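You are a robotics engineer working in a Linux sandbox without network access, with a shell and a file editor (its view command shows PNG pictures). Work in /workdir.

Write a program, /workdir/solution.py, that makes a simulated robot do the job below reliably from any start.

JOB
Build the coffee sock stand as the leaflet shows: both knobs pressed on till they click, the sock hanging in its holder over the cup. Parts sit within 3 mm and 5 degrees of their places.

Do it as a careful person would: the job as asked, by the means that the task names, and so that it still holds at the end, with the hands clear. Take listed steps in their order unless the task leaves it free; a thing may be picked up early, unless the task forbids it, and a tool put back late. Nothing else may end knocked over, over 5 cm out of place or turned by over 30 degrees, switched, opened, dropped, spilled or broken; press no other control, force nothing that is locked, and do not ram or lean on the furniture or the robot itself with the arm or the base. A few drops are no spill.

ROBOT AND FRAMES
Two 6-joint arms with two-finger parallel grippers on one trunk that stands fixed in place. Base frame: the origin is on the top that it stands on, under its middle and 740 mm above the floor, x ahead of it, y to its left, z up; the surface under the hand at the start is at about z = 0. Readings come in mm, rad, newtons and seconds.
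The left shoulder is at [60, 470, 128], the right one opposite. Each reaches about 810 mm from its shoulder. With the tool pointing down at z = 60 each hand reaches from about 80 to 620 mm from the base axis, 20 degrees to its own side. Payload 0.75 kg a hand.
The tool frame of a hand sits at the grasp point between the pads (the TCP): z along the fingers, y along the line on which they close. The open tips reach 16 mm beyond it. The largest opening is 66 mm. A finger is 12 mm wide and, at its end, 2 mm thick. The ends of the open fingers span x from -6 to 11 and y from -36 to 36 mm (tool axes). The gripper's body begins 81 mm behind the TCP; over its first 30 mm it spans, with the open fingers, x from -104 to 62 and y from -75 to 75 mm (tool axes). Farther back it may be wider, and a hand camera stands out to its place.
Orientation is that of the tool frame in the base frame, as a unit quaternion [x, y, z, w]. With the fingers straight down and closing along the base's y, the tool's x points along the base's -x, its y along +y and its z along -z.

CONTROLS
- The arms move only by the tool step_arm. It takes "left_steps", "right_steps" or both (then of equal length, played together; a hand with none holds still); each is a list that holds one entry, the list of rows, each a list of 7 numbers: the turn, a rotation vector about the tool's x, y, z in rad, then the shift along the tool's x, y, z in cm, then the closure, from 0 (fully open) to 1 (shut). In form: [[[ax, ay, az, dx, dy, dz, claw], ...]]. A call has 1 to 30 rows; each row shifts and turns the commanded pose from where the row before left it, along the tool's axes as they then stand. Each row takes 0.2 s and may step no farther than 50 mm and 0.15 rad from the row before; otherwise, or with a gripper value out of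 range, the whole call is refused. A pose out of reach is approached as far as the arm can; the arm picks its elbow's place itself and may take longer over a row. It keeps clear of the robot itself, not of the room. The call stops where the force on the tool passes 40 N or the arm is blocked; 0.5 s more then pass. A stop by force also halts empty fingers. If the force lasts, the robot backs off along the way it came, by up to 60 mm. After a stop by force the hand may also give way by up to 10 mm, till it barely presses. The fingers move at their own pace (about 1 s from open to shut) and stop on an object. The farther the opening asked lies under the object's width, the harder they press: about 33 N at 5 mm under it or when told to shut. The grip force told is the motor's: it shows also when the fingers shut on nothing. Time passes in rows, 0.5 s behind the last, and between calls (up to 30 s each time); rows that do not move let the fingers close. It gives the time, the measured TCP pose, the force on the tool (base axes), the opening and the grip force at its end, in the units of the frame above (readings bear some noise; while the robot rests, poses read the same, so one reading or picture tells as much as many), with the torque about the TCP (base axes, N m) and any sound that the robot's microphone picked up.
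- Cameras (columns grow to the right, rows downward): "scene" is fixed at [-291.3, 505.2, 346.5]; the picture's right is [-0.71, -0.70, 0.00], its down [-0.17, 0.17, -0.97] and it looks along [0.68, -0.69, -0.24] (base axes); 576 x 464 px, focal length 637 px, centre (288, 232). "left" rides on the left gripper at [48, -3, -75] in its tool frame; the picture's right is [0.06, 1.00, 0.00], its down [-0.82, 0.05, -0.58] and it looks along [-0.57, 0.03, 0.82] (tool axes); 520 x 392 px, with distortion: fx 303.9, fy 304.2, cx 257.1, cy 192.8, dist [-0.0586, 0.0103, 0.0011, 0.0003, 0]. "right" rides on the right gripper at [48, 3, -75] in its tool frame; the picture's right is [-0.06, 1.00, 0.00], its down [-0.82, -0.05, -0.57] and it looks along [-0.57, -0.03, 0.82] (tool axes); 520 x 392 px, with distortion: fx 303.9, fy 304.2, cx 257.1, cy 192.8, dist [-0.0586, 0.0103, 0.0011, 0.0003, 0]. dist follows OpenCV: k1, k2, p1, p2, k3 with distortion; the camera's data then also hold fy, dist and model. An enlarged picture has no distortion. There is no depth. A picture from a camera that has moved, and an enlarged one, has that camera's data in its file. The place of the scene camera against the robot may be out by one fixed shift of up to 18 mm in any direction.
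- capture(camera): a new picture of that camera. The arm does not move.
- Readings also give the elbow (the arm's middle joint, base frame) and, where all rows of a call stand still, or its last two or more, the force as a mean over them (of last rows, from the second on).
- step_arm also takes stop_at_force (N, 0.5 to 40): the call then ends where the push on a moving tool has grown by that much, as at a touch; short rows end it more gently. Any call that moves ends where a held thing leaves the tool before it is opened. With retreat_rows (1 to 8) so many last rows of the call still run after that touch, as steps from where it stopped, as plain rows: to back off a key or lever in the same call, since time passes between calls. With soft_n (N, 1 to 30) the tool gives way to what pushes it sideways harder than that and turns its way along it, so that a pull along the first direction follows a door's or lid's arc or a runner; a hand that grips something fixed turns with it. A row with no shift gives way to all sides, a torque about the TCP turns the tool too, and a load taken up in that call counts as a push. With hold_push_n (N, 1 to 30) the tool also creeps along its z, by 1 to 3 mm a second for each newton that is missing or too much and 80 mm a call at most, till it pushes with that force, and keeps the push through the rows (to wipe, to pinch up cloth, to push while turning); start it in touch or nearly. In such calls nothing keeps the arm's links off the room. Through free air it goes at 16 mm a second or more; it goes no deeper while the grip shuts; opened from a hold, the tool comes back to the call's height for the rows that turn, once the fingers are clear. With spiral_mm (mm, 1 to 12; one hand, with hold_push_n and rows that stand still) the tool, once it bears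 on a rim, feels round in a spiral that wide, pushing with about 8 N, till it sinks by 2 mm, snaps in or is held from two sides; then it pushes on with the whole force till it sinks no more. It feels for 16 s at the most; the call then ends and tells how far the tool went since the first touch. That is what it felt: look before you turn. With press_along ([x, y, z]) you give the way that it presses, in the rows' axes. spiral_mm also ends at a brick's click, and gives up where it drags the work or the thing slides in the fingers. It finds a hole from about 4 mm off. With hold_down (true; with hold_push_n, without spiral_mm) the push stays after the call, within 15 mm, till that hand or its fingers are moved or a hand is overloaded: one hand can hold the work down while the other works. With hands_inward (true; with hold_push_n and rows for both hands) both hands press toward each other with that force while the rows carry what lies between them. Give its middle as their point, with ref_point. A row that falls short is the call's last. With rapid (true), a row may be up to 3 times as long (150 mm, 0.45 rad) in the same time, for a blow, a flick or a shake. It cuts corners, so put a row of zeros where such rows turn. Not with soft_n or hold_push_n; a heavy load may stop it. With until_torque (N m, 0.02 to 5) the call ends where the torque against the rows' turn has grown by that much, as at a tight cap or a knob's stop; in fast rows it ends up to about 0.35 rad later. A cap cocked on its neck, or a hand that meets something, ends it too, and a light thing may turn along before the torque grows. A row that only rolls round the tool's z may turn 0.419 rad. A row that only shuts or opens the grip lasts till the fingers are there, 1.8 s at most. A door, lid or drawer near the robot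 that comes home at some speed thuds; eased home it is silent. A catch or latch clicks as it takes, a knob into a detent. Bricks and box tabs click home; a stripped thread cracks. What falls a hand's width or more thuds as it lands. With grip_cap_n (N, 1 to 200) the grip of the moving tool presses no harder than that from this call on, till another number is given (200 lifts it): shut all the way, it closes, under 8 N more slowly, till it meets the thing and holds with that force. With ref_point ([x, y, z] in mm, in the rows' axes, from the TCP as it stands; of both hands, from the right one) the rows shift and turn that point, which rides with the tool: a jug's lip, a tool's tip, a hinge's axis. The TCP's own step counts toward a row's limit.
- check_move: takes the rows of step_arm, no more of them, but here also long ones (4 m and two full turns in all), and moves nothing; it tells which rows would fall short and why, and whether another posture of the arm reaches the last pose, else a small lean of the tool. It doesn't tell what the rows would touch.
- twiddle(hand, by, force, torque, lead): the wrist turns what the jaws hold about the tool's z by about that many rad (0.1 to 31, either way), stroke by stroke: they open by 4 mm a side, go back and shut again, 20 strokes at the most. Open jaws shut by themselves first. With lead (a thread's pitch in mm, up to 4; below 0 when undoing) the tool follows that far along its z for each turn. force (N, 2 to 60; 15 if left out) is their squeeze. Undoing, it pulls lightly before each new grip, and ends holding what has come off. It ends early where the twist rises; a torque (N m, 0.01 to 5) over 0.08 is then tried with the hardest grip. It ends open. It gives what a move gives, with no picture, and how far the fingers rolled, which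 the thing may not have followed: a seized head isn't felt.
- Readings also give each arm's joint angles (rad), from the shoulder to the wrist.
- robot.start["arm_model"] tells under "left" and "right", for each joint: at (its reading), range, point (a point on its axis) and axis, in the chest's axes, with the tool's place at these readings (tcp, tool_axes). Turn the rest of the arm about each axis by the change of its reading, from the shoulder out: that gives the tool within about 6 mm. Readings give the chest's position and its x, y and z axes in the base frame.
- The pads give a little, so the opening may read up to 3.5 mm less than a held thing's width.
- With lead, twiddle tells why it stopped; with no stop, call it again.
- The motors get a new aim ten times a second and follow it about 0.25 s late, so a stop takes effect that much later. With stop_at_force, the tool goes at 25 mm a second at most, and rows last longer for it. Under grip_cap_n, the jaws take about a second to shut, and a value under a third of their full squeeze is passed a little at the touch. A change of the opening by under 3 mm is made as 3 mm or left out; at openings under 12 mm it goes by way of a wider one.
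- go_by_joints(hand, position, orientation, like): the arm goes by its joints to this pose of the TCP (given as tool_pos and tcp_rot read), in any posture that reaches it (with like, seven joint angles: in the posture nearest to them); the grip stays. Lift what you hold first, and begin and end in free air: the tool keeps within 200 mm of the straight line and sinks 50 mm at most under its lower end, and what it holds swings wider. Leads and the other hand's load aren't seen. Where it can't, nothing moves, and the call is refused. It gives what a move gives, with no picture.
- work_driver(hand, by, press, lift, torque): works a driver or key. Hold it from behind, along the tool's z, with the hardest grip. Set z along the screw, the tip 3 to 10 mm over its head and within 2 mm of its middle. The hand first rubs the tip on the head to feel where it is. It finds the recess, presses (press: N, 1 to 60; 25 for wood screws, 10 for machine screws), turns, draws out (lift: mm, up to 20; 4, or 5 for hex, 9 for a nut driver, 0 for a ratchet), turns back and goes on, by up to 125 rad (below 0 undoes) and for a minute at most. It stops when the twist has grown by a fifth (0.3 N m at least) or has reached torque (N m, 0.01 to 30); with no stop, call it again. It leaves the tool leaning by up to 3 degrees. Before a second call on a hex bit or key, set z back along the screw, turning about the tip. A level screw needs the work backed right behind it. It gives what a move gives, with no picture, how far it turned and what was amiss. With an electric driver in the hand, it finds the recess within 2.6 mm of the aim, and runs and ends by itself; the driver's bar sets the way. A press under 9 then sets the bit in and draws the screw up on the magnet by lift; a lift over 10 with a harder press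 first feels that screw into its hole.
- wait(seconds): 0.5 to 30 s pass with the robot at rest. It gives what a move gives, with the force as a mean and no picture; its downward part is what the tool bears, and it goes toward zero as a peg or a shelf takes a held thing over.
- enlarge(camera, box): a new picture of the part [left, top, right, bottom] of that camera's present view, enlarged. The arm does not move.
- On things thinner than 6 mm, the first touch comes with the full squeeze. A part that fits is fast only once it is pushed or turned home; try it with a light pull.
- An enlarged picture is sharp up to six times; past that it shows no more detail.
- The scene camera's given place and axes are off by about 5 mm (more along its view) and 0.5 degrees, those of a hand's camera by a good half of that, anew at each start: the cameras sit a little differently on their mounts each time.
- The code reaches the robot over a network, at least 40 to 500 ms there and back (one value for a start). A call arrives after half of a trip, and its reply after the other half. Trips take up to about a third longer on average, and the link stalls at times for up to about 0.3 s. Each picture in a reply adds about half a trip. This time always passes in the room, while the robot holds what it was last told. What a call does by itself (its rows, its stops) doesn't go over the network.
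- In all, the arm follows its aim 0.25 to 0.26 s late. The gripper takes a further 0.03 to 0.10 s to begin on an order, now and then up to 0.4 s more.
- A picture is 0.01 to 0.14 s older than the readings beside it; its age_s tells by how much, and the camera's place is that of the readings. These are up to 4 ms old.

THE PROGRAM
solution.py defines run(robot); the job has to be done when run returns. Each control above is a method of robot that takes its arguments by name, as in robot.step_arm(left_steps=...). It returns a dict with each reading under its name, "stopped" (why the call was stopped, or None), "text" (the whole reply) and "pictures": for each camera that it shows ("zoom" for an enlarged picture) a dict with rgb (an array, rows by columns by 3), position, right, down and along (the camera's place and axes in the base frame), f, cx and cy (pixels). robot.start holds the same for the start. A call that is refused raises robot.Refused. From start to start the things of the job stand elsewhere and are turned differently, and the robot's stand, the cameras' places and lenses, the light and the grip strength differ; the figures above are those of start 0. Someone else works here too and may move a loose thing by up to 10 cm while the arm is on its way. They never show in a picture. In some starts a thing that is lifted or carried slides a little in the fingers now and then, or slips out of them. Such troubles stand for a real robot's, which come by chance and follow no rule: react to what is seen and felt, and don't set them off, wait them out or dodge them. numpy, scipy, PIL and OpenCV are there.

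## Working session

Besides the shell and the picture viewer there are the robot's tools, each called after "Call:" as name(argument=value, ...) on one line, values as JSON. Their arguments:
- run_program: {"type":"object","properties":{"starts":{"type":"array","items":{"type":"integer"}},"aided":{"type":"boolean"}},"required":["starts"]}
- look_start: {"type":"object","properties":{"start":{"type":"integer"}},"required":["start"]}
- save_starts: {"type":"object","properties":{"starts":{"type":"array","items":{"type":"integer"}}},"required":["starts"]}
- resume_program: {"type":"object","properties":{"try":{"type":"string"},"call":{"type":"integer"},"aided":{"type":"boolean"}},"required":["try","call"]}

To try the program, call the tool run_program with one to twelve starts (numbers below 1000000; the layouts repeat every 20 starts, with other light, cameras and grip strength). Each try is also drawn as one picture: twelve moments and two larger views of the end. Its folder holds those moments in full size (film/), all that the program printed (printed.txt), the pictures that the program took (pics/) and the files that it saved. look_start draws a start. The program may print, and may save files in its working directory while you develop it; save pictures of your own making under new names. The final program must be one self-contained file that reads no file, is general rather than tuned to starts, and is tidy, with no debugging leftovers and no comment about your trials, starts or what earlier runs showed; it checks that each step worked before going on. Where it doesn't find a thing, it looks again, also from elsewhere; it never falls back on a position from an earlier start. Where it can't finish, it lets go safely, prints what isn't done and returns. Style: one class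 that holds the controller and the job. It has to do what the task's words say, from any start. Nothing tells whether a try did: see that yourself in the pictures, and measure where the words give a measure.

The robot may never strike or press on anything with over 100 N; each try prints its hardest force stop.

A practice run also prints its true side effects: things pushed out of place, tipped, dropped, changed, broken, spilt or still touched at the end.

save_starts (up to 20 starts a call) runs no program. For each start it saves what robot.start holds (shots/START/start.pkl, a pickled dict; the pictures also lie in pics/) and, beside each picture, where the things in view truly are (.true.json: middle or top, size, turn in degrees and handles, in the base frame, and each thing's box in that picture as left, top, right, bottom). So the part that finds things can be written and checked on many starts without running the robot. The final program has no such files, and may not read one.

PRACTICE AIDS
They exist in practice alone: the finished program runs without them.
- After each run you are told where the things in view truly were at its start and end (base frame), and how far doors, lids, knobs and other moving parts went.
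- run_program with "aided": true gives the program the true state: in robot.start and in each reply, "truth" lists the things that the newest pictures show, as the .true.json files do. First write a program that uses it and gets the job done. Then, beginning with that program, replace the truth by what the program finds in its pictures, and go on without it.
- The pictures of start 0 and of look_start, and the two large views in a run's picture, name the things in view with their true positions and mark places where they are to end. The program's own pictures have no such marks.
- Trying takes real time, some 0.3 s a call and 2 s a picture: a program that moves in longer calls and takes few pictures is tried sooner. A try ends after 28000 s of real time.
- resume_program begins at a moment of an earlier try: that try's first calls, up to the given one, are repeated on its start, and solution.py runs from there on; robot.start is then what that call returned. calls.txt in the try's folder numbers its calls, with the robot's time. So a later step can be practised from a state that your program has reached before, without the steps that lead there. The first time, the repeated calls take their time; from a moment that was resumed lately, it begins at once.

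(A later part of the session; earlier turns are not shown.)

```bash
cd /workdir/work; cat src/30_vision.py src/40_arm.py
```

```text
# ---------------------------------------------------------------------------
# Pictures
# ---------------------------------------------------------------------------

# Each paint's redness, blueness, range of brightness, and the spreads of the first two.
TINTS = np.zeros((16, 6))
TINTS[:] = (0.0, 0.0, 0.0, 6.0, 1.0, 1.0)
TINTS[ORANGE] = (0.68, -0.88, 3.7, 4.9, 0.10, 0.26)
TINTS[BLUE] = (-0.30, 0.40, 3.6, 5.0, 0.17, 0.16)
TINTS[YELLOW] = (0.31, -1.22, 3.9, 5.3, 0.10, 0.22)
TINTS[BROWN] = (0.68, -0.74, 3.5, 4.6, 0.10, 0.20)
TINTS[SIDE] = (0.82, -0.62, 3.5, 4.7, 0.16, 0.20)
TINTS[DARK] = (0.45, -0.30, 2.4, 3.3, 0.35, 0.28)
TINTS[RED] = (0.94, -0.52, 3.7, 4.9, 0.13, 0.17)
TINTS[CLOTH] = (0.15, -0.21, 4.5, 5.5, 0.07, 0.08)
TINTS[ENAMEL] = (-0.15, 0.36, 3.7, 5.0, 0.13, 0.15)
TINTS[LINING] = (0.16, -0.15, 2.4, 5.3, 0.10, 0.10)
TINTS[STEEL] = (0.11, -0.12, 3.3, 4.9, 0.10, 0.10)
TINTS[BOARD] = (0.05, -0.17, 4.1, 5.2, 0.07, 0.07)
TINTS[BLACK] = (0.14, -0.11, 2.8, 4.15, 0.08, 0.07)
TINTS[GREY] = (0.12, -0.10, 2.6, 4.7, 0.08, 0.07)
TINTS[TAN] = (0.45, -0.58, 3.8, 4.8, 0.10, 0.14)


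def camera_pose(picture):
    left, _, right = np.linalg.svd(np.column_stack([picture[k] for k in ("right", "down", "along")]))
    return pose(picture["position"], left @ right)


def make_view(picture, frame=None):
    frame = camera_pose(picture) if frame is None else frame
    rgb = cv2.GaussianBlur(np.asarray(picture["rgb"], np.float32), (0, 0), 0.6)
    return Bag(frame=frame, eye=frame[:3, 3],
               focal=np.array([picture["f"], picture.get("fy", picture["f"])], float),
               centre=np.array([picture["cx"], picture["cy"]], float) - 0.5,
               lens=np.array(picture.get("dist", np.zeros(5)), float), rgb=rgb,
               size=np.array(rgb.shape[1::-1]), maps={})


def project(view, points):
    """Pixel of each point; what is behind the camera or far to its side lands outside."""
    local = (np.asarray(points, float) - view.eye) @ view.frame[:3, :3]
    depth = np.maximum(local[..., 2], 1e-3)
    x, y = np.clip(local[..., 0] / depth, -2, 2), np.clip(local[..., 1] / depth, -2, 2)
    k1, k2, p1, p2, k3 = view.lens
    rr = x * x + y * y
    swell = 1 + rr * (k1 + rr * (k2 + rr * k3))
    bent = np.stack([x * swell + 2 * p1 * x * y + p2 * (rr + 2 * x * x),
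                     y * swell + 2 * p2 * x * y + p1 * (rr + 2 * y * y)], -1)
    return bent * view.focal + view.centre


def rays_at(view, pixels):
    flat = (np.reshape(pixels, (-1, 1, 2)) - view.centre) / view.focal
    flat = cv2.undistortPoints(flat, np.eye(3), view.lens)[:, 0]
    return unit(np.column_stack([flat, np.ones(len(flat))]) @ view.frame[:3, :3].T)


def inside(view, pixels, margin=0):
    return np.all((pixels >= margin) & (pixels <= view.size - 1 - margin), -1)


def sample(image, pixels):
    pixels = np.asarray(pixels, np.float32)
    return cv2.remap(image, pixels[..., 0], pixels[..., 1], cv2.INTER_LINEAR,
                     borderMode=cv2.BORDER_REPLICATE)


def tint(rgb):
    """Redness against green, blueness against green, and brightness, all logarithmic."""
    log = np.log(rgb + 12.0)
    return np.stack([log[..., 0] - log[..., 1], log[..., 2] - log[..., 1], log.mean(-1)], -1)


def unlikeness(tints, paint):
    """How many spreads each tint lies from a paint; brightness counts only outside its range."""
    red, blue, dim, bright, red_spread, blue_spread = np.moveaxis(TINTS[paint], -1, 0)
    light = (tints[..., 2] - np.clip(tints[..., 2], dim, bright)) / 0.15
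    return np.sqrt(((tints[..., 0] - red) / red_spread) ** 2
                   + ((tints[..., 1] - blue) / blue_spread) ** 2 + light ** 2)


def likeness(tints, paint):
    return 1 / (1 + (unlikeness(tints, paint) / 2) ** 4)


def visible_edges(view, shape, frame, others, spacing, margin=4):
    """The edge points of a shape that this view shows, with the paints on their two sides."""
    distance = np.linalg.norm(frame[:3, 3] - view.eye)
    points, tangents = shape_edges(shape, frame, view.eye, max(spacing * distance / view.focal[0], 0.7))
    pixels = project(view, points)
    keep = inside(view, pixels, margin)
    points, tangents, pixels = points[keep], tangents[keep], pixels[keep]
    reach = np.linalg.norm(points - view.eye, axis=1)
    across = unit(np.cross(tangents, points - view.eye))
    step = across * np.clip(1.2 * reach / view.focal[0], 0.45, 0.9)[:, None]
    sides = np.vstack([points - step, points + step])
    rays = unit(sides - view.eye)
    depth, paint = cast([(shape, frame)], view.eye, rays)
    depth, paint = depth.reshape(2, -1) - reach, paint.reshape(2, -1)
    along = unit(project(view, points + 0.1 * tangents) - pixels)
    normal = along[:, ::-1] * [1, -1]
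    normal *= np.sign(np.sum(normal * (project(view, points + step) - pixels), 1))[:, None]
    keep = (depth.max(0) > -3) & (np.abs(depth.min(0) + 5) < 10) & (paint[0] != paint[1])
    keep[keep] = cast(others, view.eye, unit(points[keep] - view.eye))[0] > reach[keep] - 2.5
    return Bag(points=points[keep], pixels=pixels[keep], normal=normal[keep], paint=paint[:, keep])


def match_edges(view, edges, reach):
    """For each edge point: how far along its normal the picture shows that edge, how well,
    and whether the black robot hides the place."""
    offsets = np.arange(-reach - 3, reach + 4, dtype=float)
    line = edges.pixels[:, None] + offsets[None, :, None] * edges.normal[:, None]
    sideways = edges.normal[:, None, ::-1] * [1, -1]
    colour = sum(sample(view.rgb, line + s * sideways) for s in (-1.2, 0, 1.2)) / 3
    tints = tint(colour)
    sides = (tints[:, :-6] + tints[:, 1:-5]) / 2, (tints[:, 5:-1] + tints[:, 6:]) / 2
    fitting, leaning, black = 1.0, 0.0, [likeness(side, BLACK) for side in sides]
    for paint, own, other, dark in zip(edges.paint, sides, sides[::-1], black):
        known = (paint != NONE)[:, None]
        off = unlikeness(own, paint[:, None])
        fitting = fitting * np.where(known, 1 / (1 + (off / 3) ** 4), 1 - 0.5 * dark)
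        leaning = leaning + known * (unlikeness(other, paint[:, None]) - off)
    fitting = fitting * np.clip(0.3 + 0.7 * leaning, 0, 1)
    change = (tints[:, 2:] - tints[:, :-2]) * [1, 1, 0.5]
    slope = np.linalg.norm(change, axis=-1)
    mid, low, high = slope[:, 2:-2], slope[:, 1:-3], slope[:, 3:-1]
    score = fitting * mid / (mid + 0.15) * (mid >= low) * (mid >= high) * inside(view, line[:, 3:-3], 2)
    best = (score * np.exp(-0.5 * (offsets[3:-3] / reach) ** 2)).argmax(1)
    rows = np.arange(len(best))
    near = colour[rows[:, None], best[:, None] + np.arange(7)]
    level = near[:, 1:-1].mean(1) + 12
    way = (near[:, 5] - near[:, 1]) / level
    way = (way - 0.7 * way.mean(1, keepdims=True)) / level
    steep = np.einsum("nsc,nc->ns", near[:, 2:] - near[:, :-2], way)
    peak = 1 + steep[:, 1:4].argmax(1)
    low, mid, high = (steep[rows, peak + k] for k in (-1, 0, 1))
    fine = peak - 2 + np.clip(0.5 * (high - low) / np.maximum(2 * mid - low - high, 1e-9), -0.5, 0.5)
    hidden = np.minimum(black[0][:, reach], black[1][:, reach]) > 0.5
    return offsets[3 + best] + fine, score[rows, best], hidden


def slide_shape(view, shape, frame, others, reach):
    """Slides a shape's outline over the picture, up to reach mm, to where its paints fit best."""
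    per_mm = view.focal[0] / np.linalg.norm(frame[:3, 3] - view.eye)
    edges = visible_edges(view, shape, frame, others, 6.0, -reach * per_mm / 2)
    if len(edges.points) < 8:
        return 0.0, frame
    stride = max(1.5, reach * per_mm / 20)
    steps = stride * np.arange(-int(reach * per_mm / stride), int(reach * per_mm / stride) + 1)
    shifts = np.stack(np.meshgrid(steps, steps), -1).reshape(-1, 2)
    total = np.zeros(len(shifts))
    gap = max(2.0, stride) * edges.normal
    for paint in np.setdiff1d(edges.paint, [NONE]):
        if paint not in view.maps:
            view.maps[paint] = cv2.GaussianBlur(likeness(tint(view.rgb), paint).astype(np.float32), (0, 0), 1)
        for side, sign in ((0, -1), (1, 1)):
            mine = edges.paint[side] == paint
            if mine.any():
                own, other = (sample(view.maps[paint], (edges.pixels + s * gap)[mine, None] + shifts)
                              for s in (sign, -sign))
                total += np.maximum(own - other, -0.2).sum(0)
    best = total.argmax()
    middle = edges.pixels.mean(0)
    rays = rays_at(view, [middle, middle + shifts[best]])
    return total[best] / np.sum(edges.paint != NONE), turned(frame, turn_between(*rays), view.eye)


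def edge_slopes(view, points, normal, pivot):
    """How far each edge point moves along its normal for a turn about the pivot and a shift."""
    pixels = project(view, points)
    by_shift = np.column_stack([np.sum((project(view, points + 0.01 * axis) - pixels) * normal, 1)
                                for axis in np.eye(3)]) / 0.01
    return np.hstack([np.cross(points - pivot, by_shift), by_shift])


def fit_shape(views, shape, guess, others=(), slack=10.0, lean=6.0, spin=10.0):
    """Moves a shape from the guess till its edges lie on those in the views.

    slack (mm), lean and spin (degrees) say how far off the guess may be."""
    frame = guess
    doubt = np.array([*np.radians([lean, lean, spin]), slack, slack, slack])
    search, weight, normal_matrix = slack, np.zeros(1), np.diag(doubt ** -2.0)
    for _ in range(12):
        found, finest = [], True
        for view in views:
            per_mm = view.focal[0] / np.linalg.norm(frame[:3, 3] - view.eye)
            reach = int(np.clip(search * per_mm, 3, 60))
            finest &= reach == 3
            edges = visible_edges(view, shape, frame, others, 4.0)
            if len(edges.points):
                offset, score, hidden = match_edges(view, edges, reach)
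                edges.hidden = hidden
                found.append((view, edges, edges.pixels + offset[:, None] * edges.normal, score, reach))
        if not found:
            return Bag(pose=guess, support=0.0, count=0)
        start = frame
        for width in (1.0, 0.6, 0.35, 0.25, 0.25):
            rows, misses, weights = [], [], []
            for view, edges, seen, score, reach in found:
                points = carry(frame @ inverse(start), edges.points)
                miss = np.sum((seen - project(view, points)) * edges.normal, 1)
                rows.append(edge_slopes(view, points, edges.normal, frame[:3, 3]))
                misses.append(miss)
                weights.append(score / (1 + (miss / max(width * reach, 1.0)) ** 2) ** 2)
            slopes, miss, weight = np.vstack(rows), np.concatenate(misses), np.concatenate(weights)
            drift = np.concatenate([turn_vector(frame @ inverse(guess)), frame[:3, 3] - guess[:3, 3]])
            normal_matrix = slopes.T @ (slopes * weight[:, None]) + np.diag(doubt ** -2.0)
            move = np.linalg.solve(normal_matrix, slopes.T @ (weight * miss) - drift / doubt ** 2)
            frame = shifted(turned(frame, move[:3], frame[:3, 3]), move[3:])
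        moved = max(np.abs(carry(frame @ inverse(start), e.points) - e.points).max() for _, e, *_ in found)
        if finest and moved < 0.1:
            break
        search = min(search, max(0.55 * search, moved))
    good = (np.abs(miss) < 1.2) & (np.concatenate([each[3] for each in found]) > 0.12)
    shown = good | ~np.concatenate([each[1].hidden for each in found])
    telling = np.abs(slopes[:, :3] @ frame[:3, 2]) > 12 * np.linalg.norm(slopes[:, 3:], axis=1)
    support = min(good.sum() / max(1, shown.sum()), (np.sum(good & telling) + 5) / (np.sum(shown & telling) + 5))
    return Bag(pose=frame, support=support, count=int(good.sum()), cover=np.linalg.inv(normal_matrix),
               found=found, good=good)


# ---------------------------------------------------------------------------
# The arms. Angles: waist, shoulder, elbow, forearm roll, wrist pitch, hand roll
# ---------------------------------------------------------------------------

HANDS = ("left", "right")
JOINTS = [0, 1, 3, 4, 5, 6]     # the entries of the robot's joint lists that are in use


def make_arm(start, hand):
    model = start["arm_model"][hand]
    chest = pose(start["chest position"], np.transpose(start["chest axes"]))
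    points = carry(chest, np.array(model["point"])[JOINTS])
    tool = chest @ pose(model["tcp"], np.transpose(model["tool_axes"]))
    arm = Bag(shoulder=points[1], upper=np.linalg.norm(points[2] - points[1]),
              fore=np.linalg.norm(points[4] - points[2]), hand=np.linalg.norm(tool[:3, 3] - points[4]))
    angles = arm_angles(arm, tool)
    sense = np.sign(np.sum(chain(arm, angles).axes * np.array(model["axis"])[JOINTS], 1))
    ends = angles + sense * (np.array(model["range"]).T - model["at"])[:, JOINTS]
    arm.low, arm.high = ends.min(0) + 0.1, ends.max(0) - 0.1
    arm.low[[2, 4]] = 0.2, 0.3      # neither the elbow nor the wrist is to straighten
    arm.name, arm.sense, arm.zero = hand, sense, angles - sense * np.array(model["at"])[JOINTS]
    return arm


def chain(arm, angles):
    """The tool's pose, and a point and the axis of each joint."""
    frame, place, points, axes = np.eye(3), arm.shoulder, [], []
    for angle, axis, length in zip(angles, (2, 1, 1, 0, 1, 0), (0, arm.upper, arm.fore, 0, arm.hand, 0)):
        points.append(place)
        axes.append(frame[:, axis])
        frame = frame @ turn(np.eye(3)[axis] * angle)
        place = place + length * frame[:, 0]
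    return Bag(tool=pose(place, frame[:, ::-1] * [-1, 1, 1]), points=np.array(points), axes=np.array(axes))


def arm_angles(arm, tool):
    """The angles that give this tool pose, elbow up; beyond reach the elbow is straight."""
    wrist = tool[:3, 3] - arm.hand * tool[:3, 2] - arm.shoulder
    waist = np.arctan2(wrist[1], wrist[0])
    bend = np.arccos(np.clip((wrist @ wrist - arm.upper ** 2 - arm.fore ** 2) / (2 * arm.upper * arm.fore), -1, 1))
    lift = (np.arctan2(wrist[2], np.hypot(wrist[0], wrist[1]))
            + np.arctan2(arm.fore * np.sin(bend), arm.upper + arm.fore * np.cos(bend)))
    rest = (turn(UP * waist) @ turn([0, bend - lift, 0])).T @ (tool[:3, 2::-1] * [1, 1, -1])
    return np.array([waist, -lift, bend, np.arctan2(rest[1, 0], -rest[2, 0]),
                     np.arccos(np.clip(rest[0, 0], -1, 1)), np.arctan2(rest[0, 1], rest[0, 2])])


def joint_room(arm, angles):
    """How far the joint that is nearest to its limit is from it; below 0 when out of reach."""
    return min(np.min(angles - arm.low), np.min(arm.high - angles))


def rows_through(poses, closure):
    """The rows of step_arm that lead from the first pose through the others."""
    steps = [inverse(a) @ b for a, b in zip(poses, poses[1:])]
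    return [[*map(float, turn_vector(s)), *map(float, s[:3, 3] / 10), float(closure)] for s in steps]


def twists(axes, points, pivot):
    """Turn and shift at the pivot for a unit turn about each axis through its point."""
    return np.vstack([axes.T, np.cross(axes, pivot - points).T])


def frame_twists(frame, pivot):
    axes = frame[:3, :3]
    return np.hstack([twists(axes.T, frame[:3, 3], pivot), np.vstack([np.zeros((3, 3)), axes])])


def nudged(frame, change):
    return frame @ pose(change[3:], turn(change[:3]))


LINK_RADII = np.repeat([50.0, 42.0, 38.0], [6, 12, 3])


def link_middles(joints):
    shoulder, elbow, wrist = joints.points[[1, 2, 4]]
    return np.vstack([np.linspace(shoulder, elbow, 6), np.linspace(elbow, wrist, 12),
                      np.linspace(wrist, wrist + 50 * joints.tool[:3, 2], 3)])


def links(joints):
    shoulder, elbow, wrist = joints.points[[1, 2, 4]]
    return [rod(shoulder, elbow, 45, GREY), rod(elbow, wrist + 25 * unit(wrist - elbow), 35, GREY),
            rod(wrist - 25 * joints.tool[:3, 2], wrist + 55 * joints.tool[:3, 2], 32, GREY)]


def shares(length, eased):
    """The shares of a way after each of its rows."""
    even = np.linspace(0, 1, 1 + max(1, int(np.ceil(length))))[1:]
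    return (1 - np.cos(np.pi * even)) / 2 if eased else even


def line(start, goal, pace):
    shift, spin = goal[:3, 3] - start[:3, 3], turn_vector(goal @ inverse(start))
    length = max(np.linalg.norm(shift), 300 * np.linalg.norm(spin)) / pace
    return [pose(start[:3, 3] + s * shift, turn(s * spin) @ start[:3, :3]) for s in shares(length, True)]


def sweep(arm, stops, pace, eased=False):
    """Joint angles along straight lines between the stops, about pace mm apart at the tool."""
    path = []
    for a, b in zip(stops, stops[1:]):
        tools = [chain(arm, angles).tool for angles in np.linspace(a, b, 6)]
        steps = [inverse(p) @ q for p, q in zip(tools, tools[1:])]
        longest = max(max(np.linalg.norm(s[:3, 3]), 310 * np.linalg.norm(turn_vector(s))) for s in steps)
        path += [a + s * (b - a) for s in shares(5 * longest / pace, eased)]
    return path


def ways(arm, start, end):
    """Ways between two postures, the short ones first: straight, raised, drawn in, and at random."""
    yield [start, end]
    detours = []
    for rise in (30, 60, 100, 160):
        for back in (0, 50, 120):
            stops = []
            for angles in (start, (start + end) / 2, end):
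                tool = chain(arm, angles).tool
                shift = rise * UP - back * direction(np.degrees(angles[0]))
                stops.append(arm_angles(arm, shifted(tool, shift)))
            detours += [[stops[1]], [stops[0]], [stops[2]], [stops[0], stops[2]]]
    random = np.random.default_rng(0)
    detours += [[start + random.random() * (end - start) + random.normal(0, [0.25, 0.3, 0.3, 0.2, 0.3, 0.4])]
                for _ in range(60)]
    for stops in detours:
        if min(joint_room(arm, angles) for angles in stops) > 0:
            yield [start, *stops, end]
```

```bash
cd /workdir/work; cat src/50_core.py
```

```text
# ---------------------------------------------------------------------------
# The controller and the job
# ---------------------------------------------------------------------------

FRICTION = np.array([2.0, 9.0, 5.0, 3.0, 3.0, 4.0]) / 1000     # half of each joint's dead band, rad
OFFSET = np.radians([0.8, 0.8, 0.8, 3.0, 1.5, 3.0])             # how far off a joint may read
WOBBLE = np.radians([0.08, 0.12, 0.12, 0.35, 0.25, 0.35])       # and how much that changes as it moves


class Trouble(Exception):
    """A step did not work."""


class StandBuilder:
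    """One Kalman filter holds the errors of both arms' joints and cameras and the poses of all
    things; every look at a thing improves them all. Moves are planned on that model."""

    def __init__(self, robot):
        self.robot = robot
        self.cover = np.zeros((0, 0))
        self.things = []
        self.room = [(ROOM, np.eye(4))]
        self.sounds = []
        self.left, self.right = self.arms = [make_arm(robot.start, hand) for hand in HANDS]
        self.note(robot.start)
        for arm in self.arms:
            picture = robot.start["pictures"][arm.name]
            read = pose(robot.start[f"{arm.name}_tool_pos"],
                        Rotation.from_quat(robot.start[f"{arm.name}_tcp_rot"]).as_matrix())
            arm.mount, arm.lens = inverse(read) @ camera_pose(picture), picture
            arm.aim, arm.side, arm.closure = arm.read.copy(), np.zeros(6), 0.0
            arm.offset, arm.wobble, arm.load = np.zeros(6), np.zeros(6), None
            arm.offset_at, arm.wobble_at = self.claim(OFFSET), self.claim(WOBBLE)
            arm.shoulder_at, arm.mount_at = self.claim([3.0] * 3), self.claim([0.005] * 3 + [2.5] * 3)

    # ----- what is known -----

    def claim(self, spreads):
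        """Adds unknowns to the filter and gives their place in it."""
        size = len(self.cover)
        self.cover = block_diag(self.cover, np.diag(np.square(spreads)))
        return slice(size, len(self.cover))

    def add(self, name, shape, frame):
        thing = Bag(name=name, shape=shape, skin=skin(shape), at=self.claim([0.0] * 6))
        self.things.append(thing)
        self.suppose(thing, frame)
        return thing

    def suppose(self, thing, frame, arm=None, slack=20.0, height=1.0, lean=0.3, spin=15.0):
        """Forgets what was seen of a thing and takes it to be about there, in that hand or at rest."""
        thing.arm, thing.pose = arm, inverse(self.tool(arm)) @ frame if arm else frame
        own = block_diag(frame[:3, :3].T, frame[:3, :3].T) * [*np.radians([lean, lean, spin]), slack, slack, height]
        self.cover[thing.at, :] = self.cover[:, thing.at] = 0
        self.cover[thing.at, thing.at] = own @ own.T

    def angles(self, arm):
        return arm.read + arm.offset + arm.wobble

    def tool(self, arm):
        return chain(arm, self.angles(arm)).tool

    def where(self, thing):
        return self.tool(thing.arm) @ thing.pose if thing.arm else thing.pose

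    def slopes(self, arm, thing):
        """How each unknown turns and shifts the thing as this hand's camera sees it."""
        frame = self.where(thing)
        pivot, slopes = frame[:3, 3], np.zeros((6, len(self.cover)))
        if thing.at:
            slopes[:, thing.at] = frame_twists(frame, pivot)
        slopes[:, arm.mount_at] = -frame_twists(self.tool(arm) @ arm.mount, pivot)
        for mover, sign in ((arm, -1), (thing.arm, 1)):
            if mover:
                joints = chain(mover, self.angles(mover))
                for at in (mover.offset_at, mover.wobble_at):
                    slopes[:, at] += sign * twists(joints.axes, joints.points, pivot)
                slopes[3:, mover.shoulder_at] += sign * np.eye(3)
        return slopes

    def learn(self, arm, thing, fit):
        """Takes a fit into the filter, unless it lies too far from what was expected."""
        frame, slopes = self.where(thing), self.slopes(arm, thing)
        sight = frame[:3, 3] - (self.tool(arm) @ arm.mount)[:3, 3]
        noise = fit.cover + block_diag(np.eye(3) * 0.002 ** 2, np.eye(3) * 0.1 ** 2 + np.outer(sight, sight) * 0.006 ** 2)
        miss = np.concatenate([turn_vector(fit.pose @ inverse(frame)), fit.pose[:3, 3] - frame[:3, 3]])
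        spread = slopes @ self.cover @ slopes.T + noise
        fit.surprise, fit.off = miss @ np.linalg.solve(spread, miss), miss
        if fit.surprise > 60:
            return False
        gain = np.linalg.solve(spread, slopes @ self.cover).T
        self.cover = self.cover - gain @ spread @ gain.T
        change = gain @ miss
        for each in self.arms:
            each.offset = each.offset + change[each.offset_at]
            each.wobble = each.wobble + change[each.wobble_at]
            each.shoulder = each.shoulder + change[each.shoulder_at]
            each.mount = nudged(each.mount, change[each.mount_at])
        for each in self.things:
            each.pose = nudged(each.pose, change[each.at])
        return True

    def shake(self, arm, amount):
        """Lets the changing part of an arm's errors fade from memory."""
        kept, at = np.exp(-amount), arm.wobble_at
        arm.wobble = arm.wobble * kept
        self.cover[at, :] *= kept
        self.cover[:, at] *= kept
        self.cover[at, at] += np.diag((1 - kept ** 2) * WOBBLE ** 2)

    def bodies(self, but=()):
        """Shape and pose of everything in the room, except these things and arms."""
        skipped = {id(each) for each in but}
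        bodies = self.room + [(each.shape, self.where(each)) for each in self.things if id(each) not in skipped]
        for arm in self.arms:
            if id(arm) not in skipped:
                joints = chain(arm, self.angles(arm))
                bodies += [(PALM + fingers(arm.width), joints.tool), (links(joints), np.eye(4))]
        return bodies

    # ----- looking -----

    def picture(self, arm, points=None):
        """A picture from the hand's camera, enlarged on these points where that gains anything."""
        if points is not None:
            whole = make_view(arm.lens, self.tool(arm) @ arm.mount)
            pixels = np.clip(project(whole, points), 0, whole.size)
            size = whole.size * max(1 / 6, *((np.ptp(pixels, axis=0) + 10) / whole.size))
            if size[0] < 0.8 * whole.size[0]:
                corner = np.clip((pixels.min(0) + pixels.max(0) - size) / 2, 0.5, whole.size - size - 0.5)
                box = [float(v) for v in (*corner, *(corner + size))]
                return self.robot.enlarge(camera=arm.name, box=box)["pictures"]["zoom"]
        return self.robot.capture(camera=arm.name)["pictures"][arm.name]

    def doubt(self, arm, thing):
        """How far the thing may lean, be turned and be shifted from where this camera expects it."""
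        slopes = self.slopes(arm, thing)
        spread = 3 * np.sqrt(np.diag(slopes @ self.cover @ slopes.T))
        return Bag(lean=np.degrees(spread[:2].max()) + 1, spin=np.degrees(spread[2]) + 1, slack=spread[3:].max() + 1)

    def measure(self, arm, thing, pictures):
        """Fits a thing in pictures that this hand has just taken; true if it is there."""
        views = [make_view(picture, self.tool(arm) @ arm.mount) for picture in pictures]
        others = self.bodies([thing] if thing.at else self.arms)
        doubt, guess = self.doubt(arm, thing), self.where(thing)
        if doubt.slack > 6:
            guess = slide_shape(views[0], thing.shape, guess, others, min(doubt.slack, 60))[1]
            guess = fit_shape(views, thing.shape, guess, others, 6, doubt.lean, doubt.spin).pose
        fit = fit_shape(views, thing.shape, guess, others, min(doubt.slack, 6), doubt.lean, doubt.spin)
        fit.views, self.fit = views, fit
        return fit.support > 0.45 and fit.count > 20 and self.learn(arm, thing, fit)

    def look(self, arm, thing):
        """Takes an enlarged picture of a thing and measures it."""
        corners = np.array(np.meshgrid(*[[-1, 1]] * 3)).reshape(3, -1).T * self.doubt(arm, thing).slack * 0.7
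        points = carry(self.where(thing), thing.skin)[:, None] + corners
        return self.measure(arm, thing, [self.picture(arm, points.reshape(-1, 3))])

    def measure_fingers(self, arm, picture):
        """The fingers in a picture tell how the camera sits on the hand."""
        own = Bag(name="fingers", shape=fingers(arm.width), pose=np.eye(4), arm=arm, at=None)
        return self.measure(arm, own, [picture])

    # ----- moving -----

    def note(self, reply):
        for arm in self.arms:
            arm.read = arm.zero + arm.sense * np.array(reply[f"{arm.name}_joint angles"])[JOINTS]
            arm.width = max(reply[f"{arm.name}_gripper_width"], 0.0)
            arm.force = np.array(reply[f"{arm.name}_contact_force"], float)
        self.reply = reply

    def send(self, arm, aims, **options):
        """Runs the arm through these aims for its joints; false if the robot stopped it."""
        for first in range(0, len(aims), 30):
            part, before = aims[first:first + 30], arm.read
            rows = rows_through([chain(arm, aim).tool for aim in (arm.aim, *part)], arm.closure)
            reply = self.robot.step_arm(**{f"{arm.name}_steps": [rows]}, **options)
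            self.note(reply)
            self.shake(arm, 0.05 + 2 * np.linalg.norm(arm.read - before))
            arm.aim = part[-1]
            if reply["stopped"]:
                arm.aim, arm.side = arm.read.copy(), np.zeros(6)
                return False
        return True

    def steer(self, arm, path, **options):
        """Follows a path of true joint angles, each joint's aim leading by its friction."""
        aims, aim, last = [], arm.aim, self.angles(arm)
        for angles in path:
            side = np.clip(arm.side + (angles - last) / 0.0015, -1, 1)
            aim = aim + angles - last + FRICTION * (side - arm.side)
            aims.append(aim)
            last, arm.side = angles, side
        return self.send(arm, aims + aims[-1:], **options)

    def glide(self, arm, goal, pace=15.0, **options):
        """Moves the tool on a straight line, by about pace mm a row."""
        path = [arm_angles(arm, frame) for frame in line(self.tool(arm), goal, pace)]
        if min(joint_room(arm, angles) for angles in path) < -0.09:
            raise Trouble(f"the {arm.name} hand does not reach there")
        return self.steer(arm, path, **options)

    def settle(self, arm, goal, within=1.0, point=(0, 0, 0), pace=15.0):
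        """Glides to a pose and corrects till that point of the tool is so near its place."""
        for _ in range(8):
            if not self.glide(arm, goal, pace):
                return False
            miss = carry(goal, point) - carry(self.tool(arm), point)
            if np.linalg.norm(miss * [1, 1, 0.6]) < within:
                break
        return True

    def relax(self, arm):
        """Takes back whatever push the arm has built up."""
        lead = np.clip(arm.aim - arm.read, -FRICTION, FRICTION)
        arm.side = lead / FRICTION
        self.send(arm, list(np.linspace(arm.aim, arm.read + lead, 4)[1:]))

    def set_width(self, arm, width, **options):
        arm.closure = float(np.clip(1 - width / OPEN_WIDTH, 0, 1))
        self.send(arm, [arm.aim] * 7, **options)

    def clearance(self, arm, path, width=None, load=None, but=()):
        """The least gap between the arm, with a load (thing, pose in the hand), and all else."""
        points = skin(PALM + fingers(arm.width if width is None else width))
        margins = np.clip(0.1 * (5 - points[:, 2]), 0, 8)
        if load:
            points = np.vstack([points, carry(load[1], load[0].skin)])
            margins, but = np.concatenate([margins, np.zeros(len(load[0].skin))]), [*but, load[0]]
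        swept = []
        for angles in path:
            joints = chain(arm, angles)
            swept += [carry(joints.tool, points), link_middles(joints)]
        swept, margins = np.vstack(swept), np.tile(np.concatenate([margins, LINK_RADII]), len(path))
        return min(np.min(distances(shape, frame, swept) - margins) for shape, frame in self.bodies([arm, *but]))

    def travel(self, arm, goal):
        """Takes the tool to a pose by a way that keeps clear of everything."""
        load = (arm.load, arm.load.pose) if arm.load else None
        start, end = self.angles(arm), arm_angles(arm, goal)
        needed = min(20.0, self.clearance(arm, [start, end], load=load) - 1)
        for share in (1.0, 0.5):
            for stops in ways(arm, start, end):
                if self.clearance(arm, sweep(arm, stops, 20.0), load=load) >= min(needed, share * needed):
                    if not self.steer(arm, sweep(arm, stops, 25.0, eased=True)):
                        raise Trouble(f"the {arm.name} arm met something on its way")
                    return
        raise Trouble(f"the {arm.name} arm finds no free way")

    def take_view(self, arm, spot, points=None, but=(), distance=230.0, dip=50.0, azimuth=None):
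        """Brings the hand's camera to where it sees the spot and these points about so."""
        points = np.array([spot]) if points is None else points
        ahead = heading(spot - arm.shoulder) if azimuth is None else azimuth
        others, best = self.bodies([arm, *but]), (np.inf, None)
        choices = [(abs(aside) / 60 + abs(steeper) / 20 + 2 * np.log(farther), aside, steeper, farther)
                   for aside in range(-120, 121, 15) for steeper in (0, -10, 10, -20, 20) for farther in (1, 1.2, 1.5)]
        for cost, aside, steeper, farther in sorted(choices):
            if cost >= best[0]:
                break
            axes = tool_axes(ahead + aside, dip + steeper + 27)
            eye = spot - distance * farther * direction(ahead + aside, dip + steeper)
            tool = pose(eye - axes @ arm.mount[:3, 3], axes)
            angles = arm_angles(arm, tool)
            if joint_room(arm, angles) < 0.05:
                continue
            depth = cast([*others, (fingers(arm.width), tool)], eye, unit(points - eye))[0]
            cost += 5 * np.mean(depth < np.linalg.norm(points - eye, axis=1) - 3)
            if cost < best[0] and self.clearance(arm, [angles]) > 20:
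                best = cost, tool
        if best[1] is None:
            raise Trouble(f"the {arm.name} hand finds no place to look from")
        self.travel(arm, best[1])
```

```bash
cd /workdir/work; cat harness.py x_base.py x_post.py dev.py
```

```text
# ======================= development harness =======================
import pickle, time, traceback, json
np.set_printoptions(precision=1,suppress=True,linewidth=220)
LOG=open('log.txt','w',buffering=1)
def P(*a): print(*a,file=LOG)
def truth_poses(things):
    out={}
    for t in things or []:
        if 'size' not in t: continue
        c=np.array(t['centre'],float); n=t['name']; y=t['yaw']
        if n=='sock stand base': out['base']=pose(c-[0,0,18],yaw=y)
        if n=='turned post': out.setdefault('posts',[]).append(pose(c-[0,0,91],yaw=y))
        if n=='post knob': out.setdefault('knobs',[]).append(pose(c-[0,0,13.8],yaw=y))
        if n=='sock holder': out['holder']=pose(c-[0,0,6],yaw=y)
        if n=='little enamel cup': out['cup']=pose(c-[0,0,29]-18.5*direction(y),yaw=y)
        if n=='coffee sock': out['sock']=pose(c+[0,0,39]-33.5*direction(y),yaw=y)
        if n=='post board': out['pboard']=pose(c*[1,1,0],yaw=y)
        if n=='sock board': out['sboard']=pose(c*[1,1,0],yaw=y)
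    return out
def fmt(T): return '(%.1f %.1f %.1f) yaw %.1f tilt %.1f'%(*T[:3,3],yaw_of(T),tilt_of(T))
class Spy:
    def __init__(s,robot): s.r=robot; s.start=robot.start; s.n=0; s.truth=robot.start.get('truth')
    def __getattr__(s,name):
        def call(**kw):
            r=getattr(s.r,name)(**kw); s.n+=1
            if r.get('truth'): s.truth=r['truth']
            return r
        return call
class Dev(StandBuilder):
    keep=True
    def __init__(s,robot): s.kept=[]; super().__init__(Spy(robot))
    def measure(s,arm,thing,pictures,*a,**k):
        t=time.time(); before=s.where(thing); d=s.doubt(arm,thing); ok=super().measure(arm,thing,pictures,*a,**k); f=s.fit
        tr=[ (x['centre'],x['yaw'],x['tilt']) for x in s.robot.truth or [] if thing.name.split()[0] in x['name'] and 'size' in x and 'board' not in x['name'] and np.linalg.norm(np.array(x['centre'][:2])-s.where(thing)[:2,3])<45 and (thing.name.split()[0]!='post' or 'knob' not in x['name']) and (thing.name!='sock' or 'coffee' in x['name'])]
        off=getattr(f,'off',np.zeros(6))
        P('#%d MEAS %s %s %s sup %.2f n %d slack %.1f sur %.0f off'%(s.robot.n,arm.name,thing.name,'ok' if ok else 'FAIL',f.support,f.count,d.slack,getattr(f,'surprise',-1)),np.degrees(off[:3]),off[3:],'->',fmt(s.where(thing)),tr or '','%.1fs'%(time.time()-t))
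        ims=[]
        for v in f.views:
            im=np.ascontiguousarray(v.rgb[:,:,::-1].clip(0,255).astype('uint8')); i=0
            for v2,e,*_ in getattr(f,'found',[]):
                n=len(e.pixels)
                if v2 is v:
                    for p,g in zip(e.pixels,f.good[i:i+n]): cv2.circle(im,tuple((p*16).astype(int)),10,(0,255,0) if g else (255,0,255),-1,cv2.LINE_AA,4)
                i+=n
            ims.append(im)
        cv2.imwrite('m%03d_%s_%s.jpg'%(s.robot.n,arm.name[0],thing.name.replace(' ','')),np.hstack(ims))
        if s.keep: s.kept.append(dict(n=s.robot.n,arm=arm.name,name=thing.name,pics=pictures,cam=f.views[0].frame,before=before,fit=f.pose,after=s.where(thing),ok=ok,support=f.support,tool={a.name:s.tool(a) for a in s.arms},width={a.name:a.width for a in s.arms},held=bool(thing.arm)))
        return ok
    def send(s,arm,aims,**o):
        ok=super().send(arm,aims,**o); r=s.reply
        extra=[(k,v) for k,v in r.items() if 'sound' in k or 'heard' in k]
        P('  #%d t%.0f %s %d rows'%(s.robot.n,r['time_s'],arm.name[0],len(aims)),s.tool(arm)[:3,3],'lag',((arm.aim-arm.read)*1000).round().astype(int),'F',arm.force,'w',arm.width,r[arm.name+'_gripper_force'],extra or '',o or '','' if ok else 'STOP '+str(r['stopped']))
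        return ok
    def state(s):
        for a in s.arms: P(a.name,'offset',np.degrees(a.offset),'wob',np.degrees(a.wobble),'sh',a.shoulder,'mount',a.mount[:3,3])
        for t in s.things: P('   ',t.name,fmt(s.where(t)))
    def finish(s):
        s.state()
        if s.keep: pickle.dump(s.kept,open('kept.pkl','wb'))
def seed(s):
    T=truth_poses(s.robot.start['truth'])
    s.base=s.add('base',BASE,T['base']); s.posts=[s.add('post',POST,p) for p in T['posts']]; s.knobs=[s.add('knob',KNOB,p) for p in T['knobs']]
    s.cup=s.add('cup',CUP,T['cup']); s.holder=s.add('holder',HOLDER,T['holder']); s.sock=s.add('sock',SOCK,T['sock'])
    s.boards=[T['pboard'],T['sboard']]
    s.room+=[(POST_BOARD,T['pboard']),(SOCK_BOARD,T['sboard']),(CAN,T['sock'])]+[(SOCKET,p) for p in T['posts']]
    for t in s.things: s.suppose(t,t.pose,slack=8,spin=5)
    for a in s.arms:
        s.measure_fingers(a,s.robot.start['pictures'][a.name])
    for a in s.arms:
        s.send(a,[arm_angles(a,x) for x in line(s.tool(a),shifted(s.tool(a),UP*40-direction(np.degrees(a.read[0]))*50),15)])
        s.travel(a,pose(a.shoulder*[1,1,0]+direction(-np.sign(a.shoulder[1])*45)*230+UP*320,tool_axes(-np.sign(a.shoulder[1])*45,80))); a.rest=s.tool(a)
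    for a in s.arms:
        for daz in (-35,35):
            s.take_view(a,s.base.pose[:3,3]+UP*30,but=[s.base],distance=270,dip=55,azimuth=heading(s.base.pose[:3,3]-a.shoulder)+daz)
            p=s.picture(a); s.measure_fingers(a,p); s.look(a,s.base)
            for t in s.things[1:]:
                if inside(make_view(p,s.tool(a)@a.mount),project(make_view(p,s.tool(a)@a.mount),s.where(t)[:3,3])): s.look(a,t)
        s.travel(a,a.rest)
    s.state()
def move_base(s):
    b=s.base.pose; goal_y=(s.boards[0][1,3]-100+s.boards[1][1,3]+110)/2
    a=s.left if b[1,3]>0 else s.right
    dyaw=wrap(-yaw_of(b),180); az=heading(b[:3,3]-a.shoulder)-dyaw/2
    s.set_width(a,28); s.travel(a,pose(b[:3,3]+UP*100+34.3*direction(az+90),tool_axes(az,90))); s.look(a,s.base); b=s.base.pose
    grip=pose(b[:3,3]+UP*(BASE_TOP+16.5)+34.3*direction(az+90),tool_axes(az,90))
    s.glide(a,shifted(grip,UP*10)); s.settle(a,grip,2.0); s.set_width(a,0); s.relax(a)
    s.suppose(s.base,b,a,slack=2,spin=2); s.look(a,s.base)
    for goal in (pose(b[:3,3]+UP*5,b[:3,:3]),pose((240,goal_y,5),b[:3,:3]),pose((240,goal_y,5),yaw=yaw_of(b)+dyaw)):
        s.glide(a,goal@inverse(b)@grip,pace=12); s.suppose(s.base,s.where(s.base),a,slack=3,spin=10,lean=2,height=3); s.look(a,s.base)
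    s.glide(a,shifted(s.tool(a),-UP*4))
    s.relax(a); s.suppose(s.base,pose(s.where(s.base)[:3,3]*[1,1,0],yaw=yaw_of(s.where(s.base))),slack=5,spin=5)
    s.set_width(a,28); s.glide(a,shifted(s.tool(a),UP*70)); s.look(a,s.base); s.set_width(a,66); s.travel(a,a.rest)
def run(robot):
    s=Dev(robot)
    try: seed(s); move_base(s)
    except Exception: P(traceback.format_exc()); print(traceback.format_exc())
    s.finish()
def upright(frame): return turned(frame,turn_between(frame[:3,2],UP),frame[:3,3])
def at_point(s,thing,p): return carry(s.where(thing),p)
def ball(c,r): return c+r*np.vstack([np.eye(3),-np.eye(3)])
def do_post(s,post,x,dip=70,zg=178):
    a,e=s.left,s.right
    p=post.pose[:3,3]; az=heading(p-a.shoulder)
    s.take_view(a,p+UP*120,but=[post],distance=250,dip=45); s.look(a,post)
    def grip(): return pose(post.pose[:3,3]+post.pose[:3,2]*zg,tool_axes(az,dip))
    s.set_width(a,50)
    s.travel(a,grip()@pose((0,0,-60))); s.look(a,post)
    s.settle(a,grip(),1.5); s.look(a,post); s.settle(a,grip(),1.5); s.set_width(a,0); s.relax(a)
    s.suppose(post,post.pose,a,slack=3,height=2,lean=2,spin=1); a.load=post
    s.glide(a,shifted(s.tool(a),UP*45),8); s.look(a,post); P('in hand',fmt(post.pose))
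    hole=lambda: at_point(s,s.base,(x,0,BASE_TOP))
    az2=heading(hole()-a.shoulder)
    axes=turn(UP*np.radians(az2-az))@upright(s.where(post))[:3,:3]
    s.travel(a,pose(hole()+UP*(TENON+25),axes)@inverse(post.pose))
    s.take_view(e,hole()+UP*30,but=[post,s.base],distance=230,dip=40)
    def watch():
        wide=s.picture(e); near=s.picture(e,ball(hole()+UP*15,32))
        s.measure(e,s.base,[wide,near]); s.measure(e,post,[wide,near])
        tip=at_point(s,post,(0,0,-TENON)); P('TIP-HOLE',tip-hole(),'tilt %.1f'%tilt_of(s.where(post)))
    def goal(h): return pose(hole()+UP*h,upright(s.where(post))[:3,:3])@inverse(post.pose)
    tip=lambda: carry(post.pose,(0,0,-TENON))
    watch(); s.settle(a,goal(TENON+10),1.0,tip()); watch(); s.settle(a,goal(TENON+4),0.8,tip()); watch()
    for h in (14,8,2,0,-3,-3):
        s.glide(a,goal(h),3); watch()
    s.relax(a); s.suppose(post,upright(s.where(post)),slack=3,height=5,lean=2); a.load=None
    s.set_width(a,50); watch()
    s.glide(a,s.tool(a)@pose((0,0,-60))); watch()
def run(robot):
    s=Dev(robot)
    try:
        seed(s); move_base(s)
        sg=np.sign(s.base.pose[0,0])
        ps=sorted(s.posts,key=lambda p:p.pose[1,3])
        do_post(s,ps[0],SPAN*sg); do_post(s,ps[1],-SPAN*sg)
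    except Exception: P(traceback.format_exc()); print(traceback.format_exc())
    s.finish()
import glob, pickle, json, sys, time
import numpy as np, cv2
np.set_printoptions(precision=2,suppress=True,linewidth=200)
def load(upto='99'):
    src=''.join(open(f).read() for f in sorted(glob.glob('/workdir/work/src/*.py')) if f.split('/')[-1][:2]<=upto)
    g={'__name__':'sol'}; exec(compile(src,'sol','exec'),g); return g
G=load(); globals().update({k:v for k,v in G.items() if not k.startswith('__')})
def overlay(view,fits,scale=1,text=None):
    im=np.ascontiguousarray(view.rgb[:,:,::-1].clip(0,255).astype('uint8'))
    if scale!=1: im=cv2.resize(im,None,fx=scale,fy=scale)
    for f in fits:
        if not hasattr(f,'found'): continue
        i=0
        for v,e,seen,score,reach in f.found:
            n=len(seen)
            if v is view:
                for p,g in zip(e.pixels,f.good[i:i+n]):
                    cv2.circle(im,tuple((((p+.5)*scale-.5)*16).astype(int)),12,(0,255,0) if g else (255,0,255),-1,cv2.LINE_AA,4)
            i+=n
    if text: cv2.putText(im,text,(4,16),0,0.5,(0,255,255),1)
    return im
def grid(out,ims,cols):
    h=max(i.shape[0] for i in ims); w=max(i.shape[1] for i in ims)
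    o=[np.pad(i,((0,h-i.shape[0]),(0,w-i.shape[1]),(0,0))) for i in ims]
    while len(o)%cols: o.append(np.zeros((h,w,3),np.uint8))
    cv2.imwrite(out,np.vstack([np.hstack(o[i:i+cols]) for i in range(0,len(o),cols)]))
def truth_poses(things):
    out={}
    for t in things:
        if 'size' not in t: continue
        c=np.array(t['centre'],float); n=t['name']; y=t['yaw']
        if n=='sock stand base': out['base']=pose(c-[0,0,18],yaw=y)
        if n=='turned post': out.setdefault('posts',[]).append(pose(c-[0,0,91],yaw=y))
        if n=='post knob': out.setdefault('knobs',[]).append(pose(c-[0,0,13.8],yaw=y))
        if n=='sock holder': out['holder']=pose(c-[0,0,6],yaw=y)
        if n=='little enamel cup': out['cup']=pose(c-[0,0,29]-18.5*direction(y),yaw=y)
        if n=='coffee sock': out['sock']=pose(c+[0,0,39]-33.5*direction(y),yaw=y)
        if n=='post board': out['pboard']=pose(c*[1,1,0],yaw=y)
        if n=='sock board': out['sboard']=pose(c*[1,1,0],yaw=y)
        if n=='sock stand leaflet': out['leaflet']=pose(c*[1,1,0],yaw=y)
    return out
def start_truth(s):
    th={}
    for cam in ['scene','left','right']:
        for t in json.load(open(f'/workdir/shots/{s%20}/pics/000_{cam}.true.json'))['things']:
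            th[(t['name'],tuple(t.get('centre',[0])))]=t
    return truth_poses(th.values())
```

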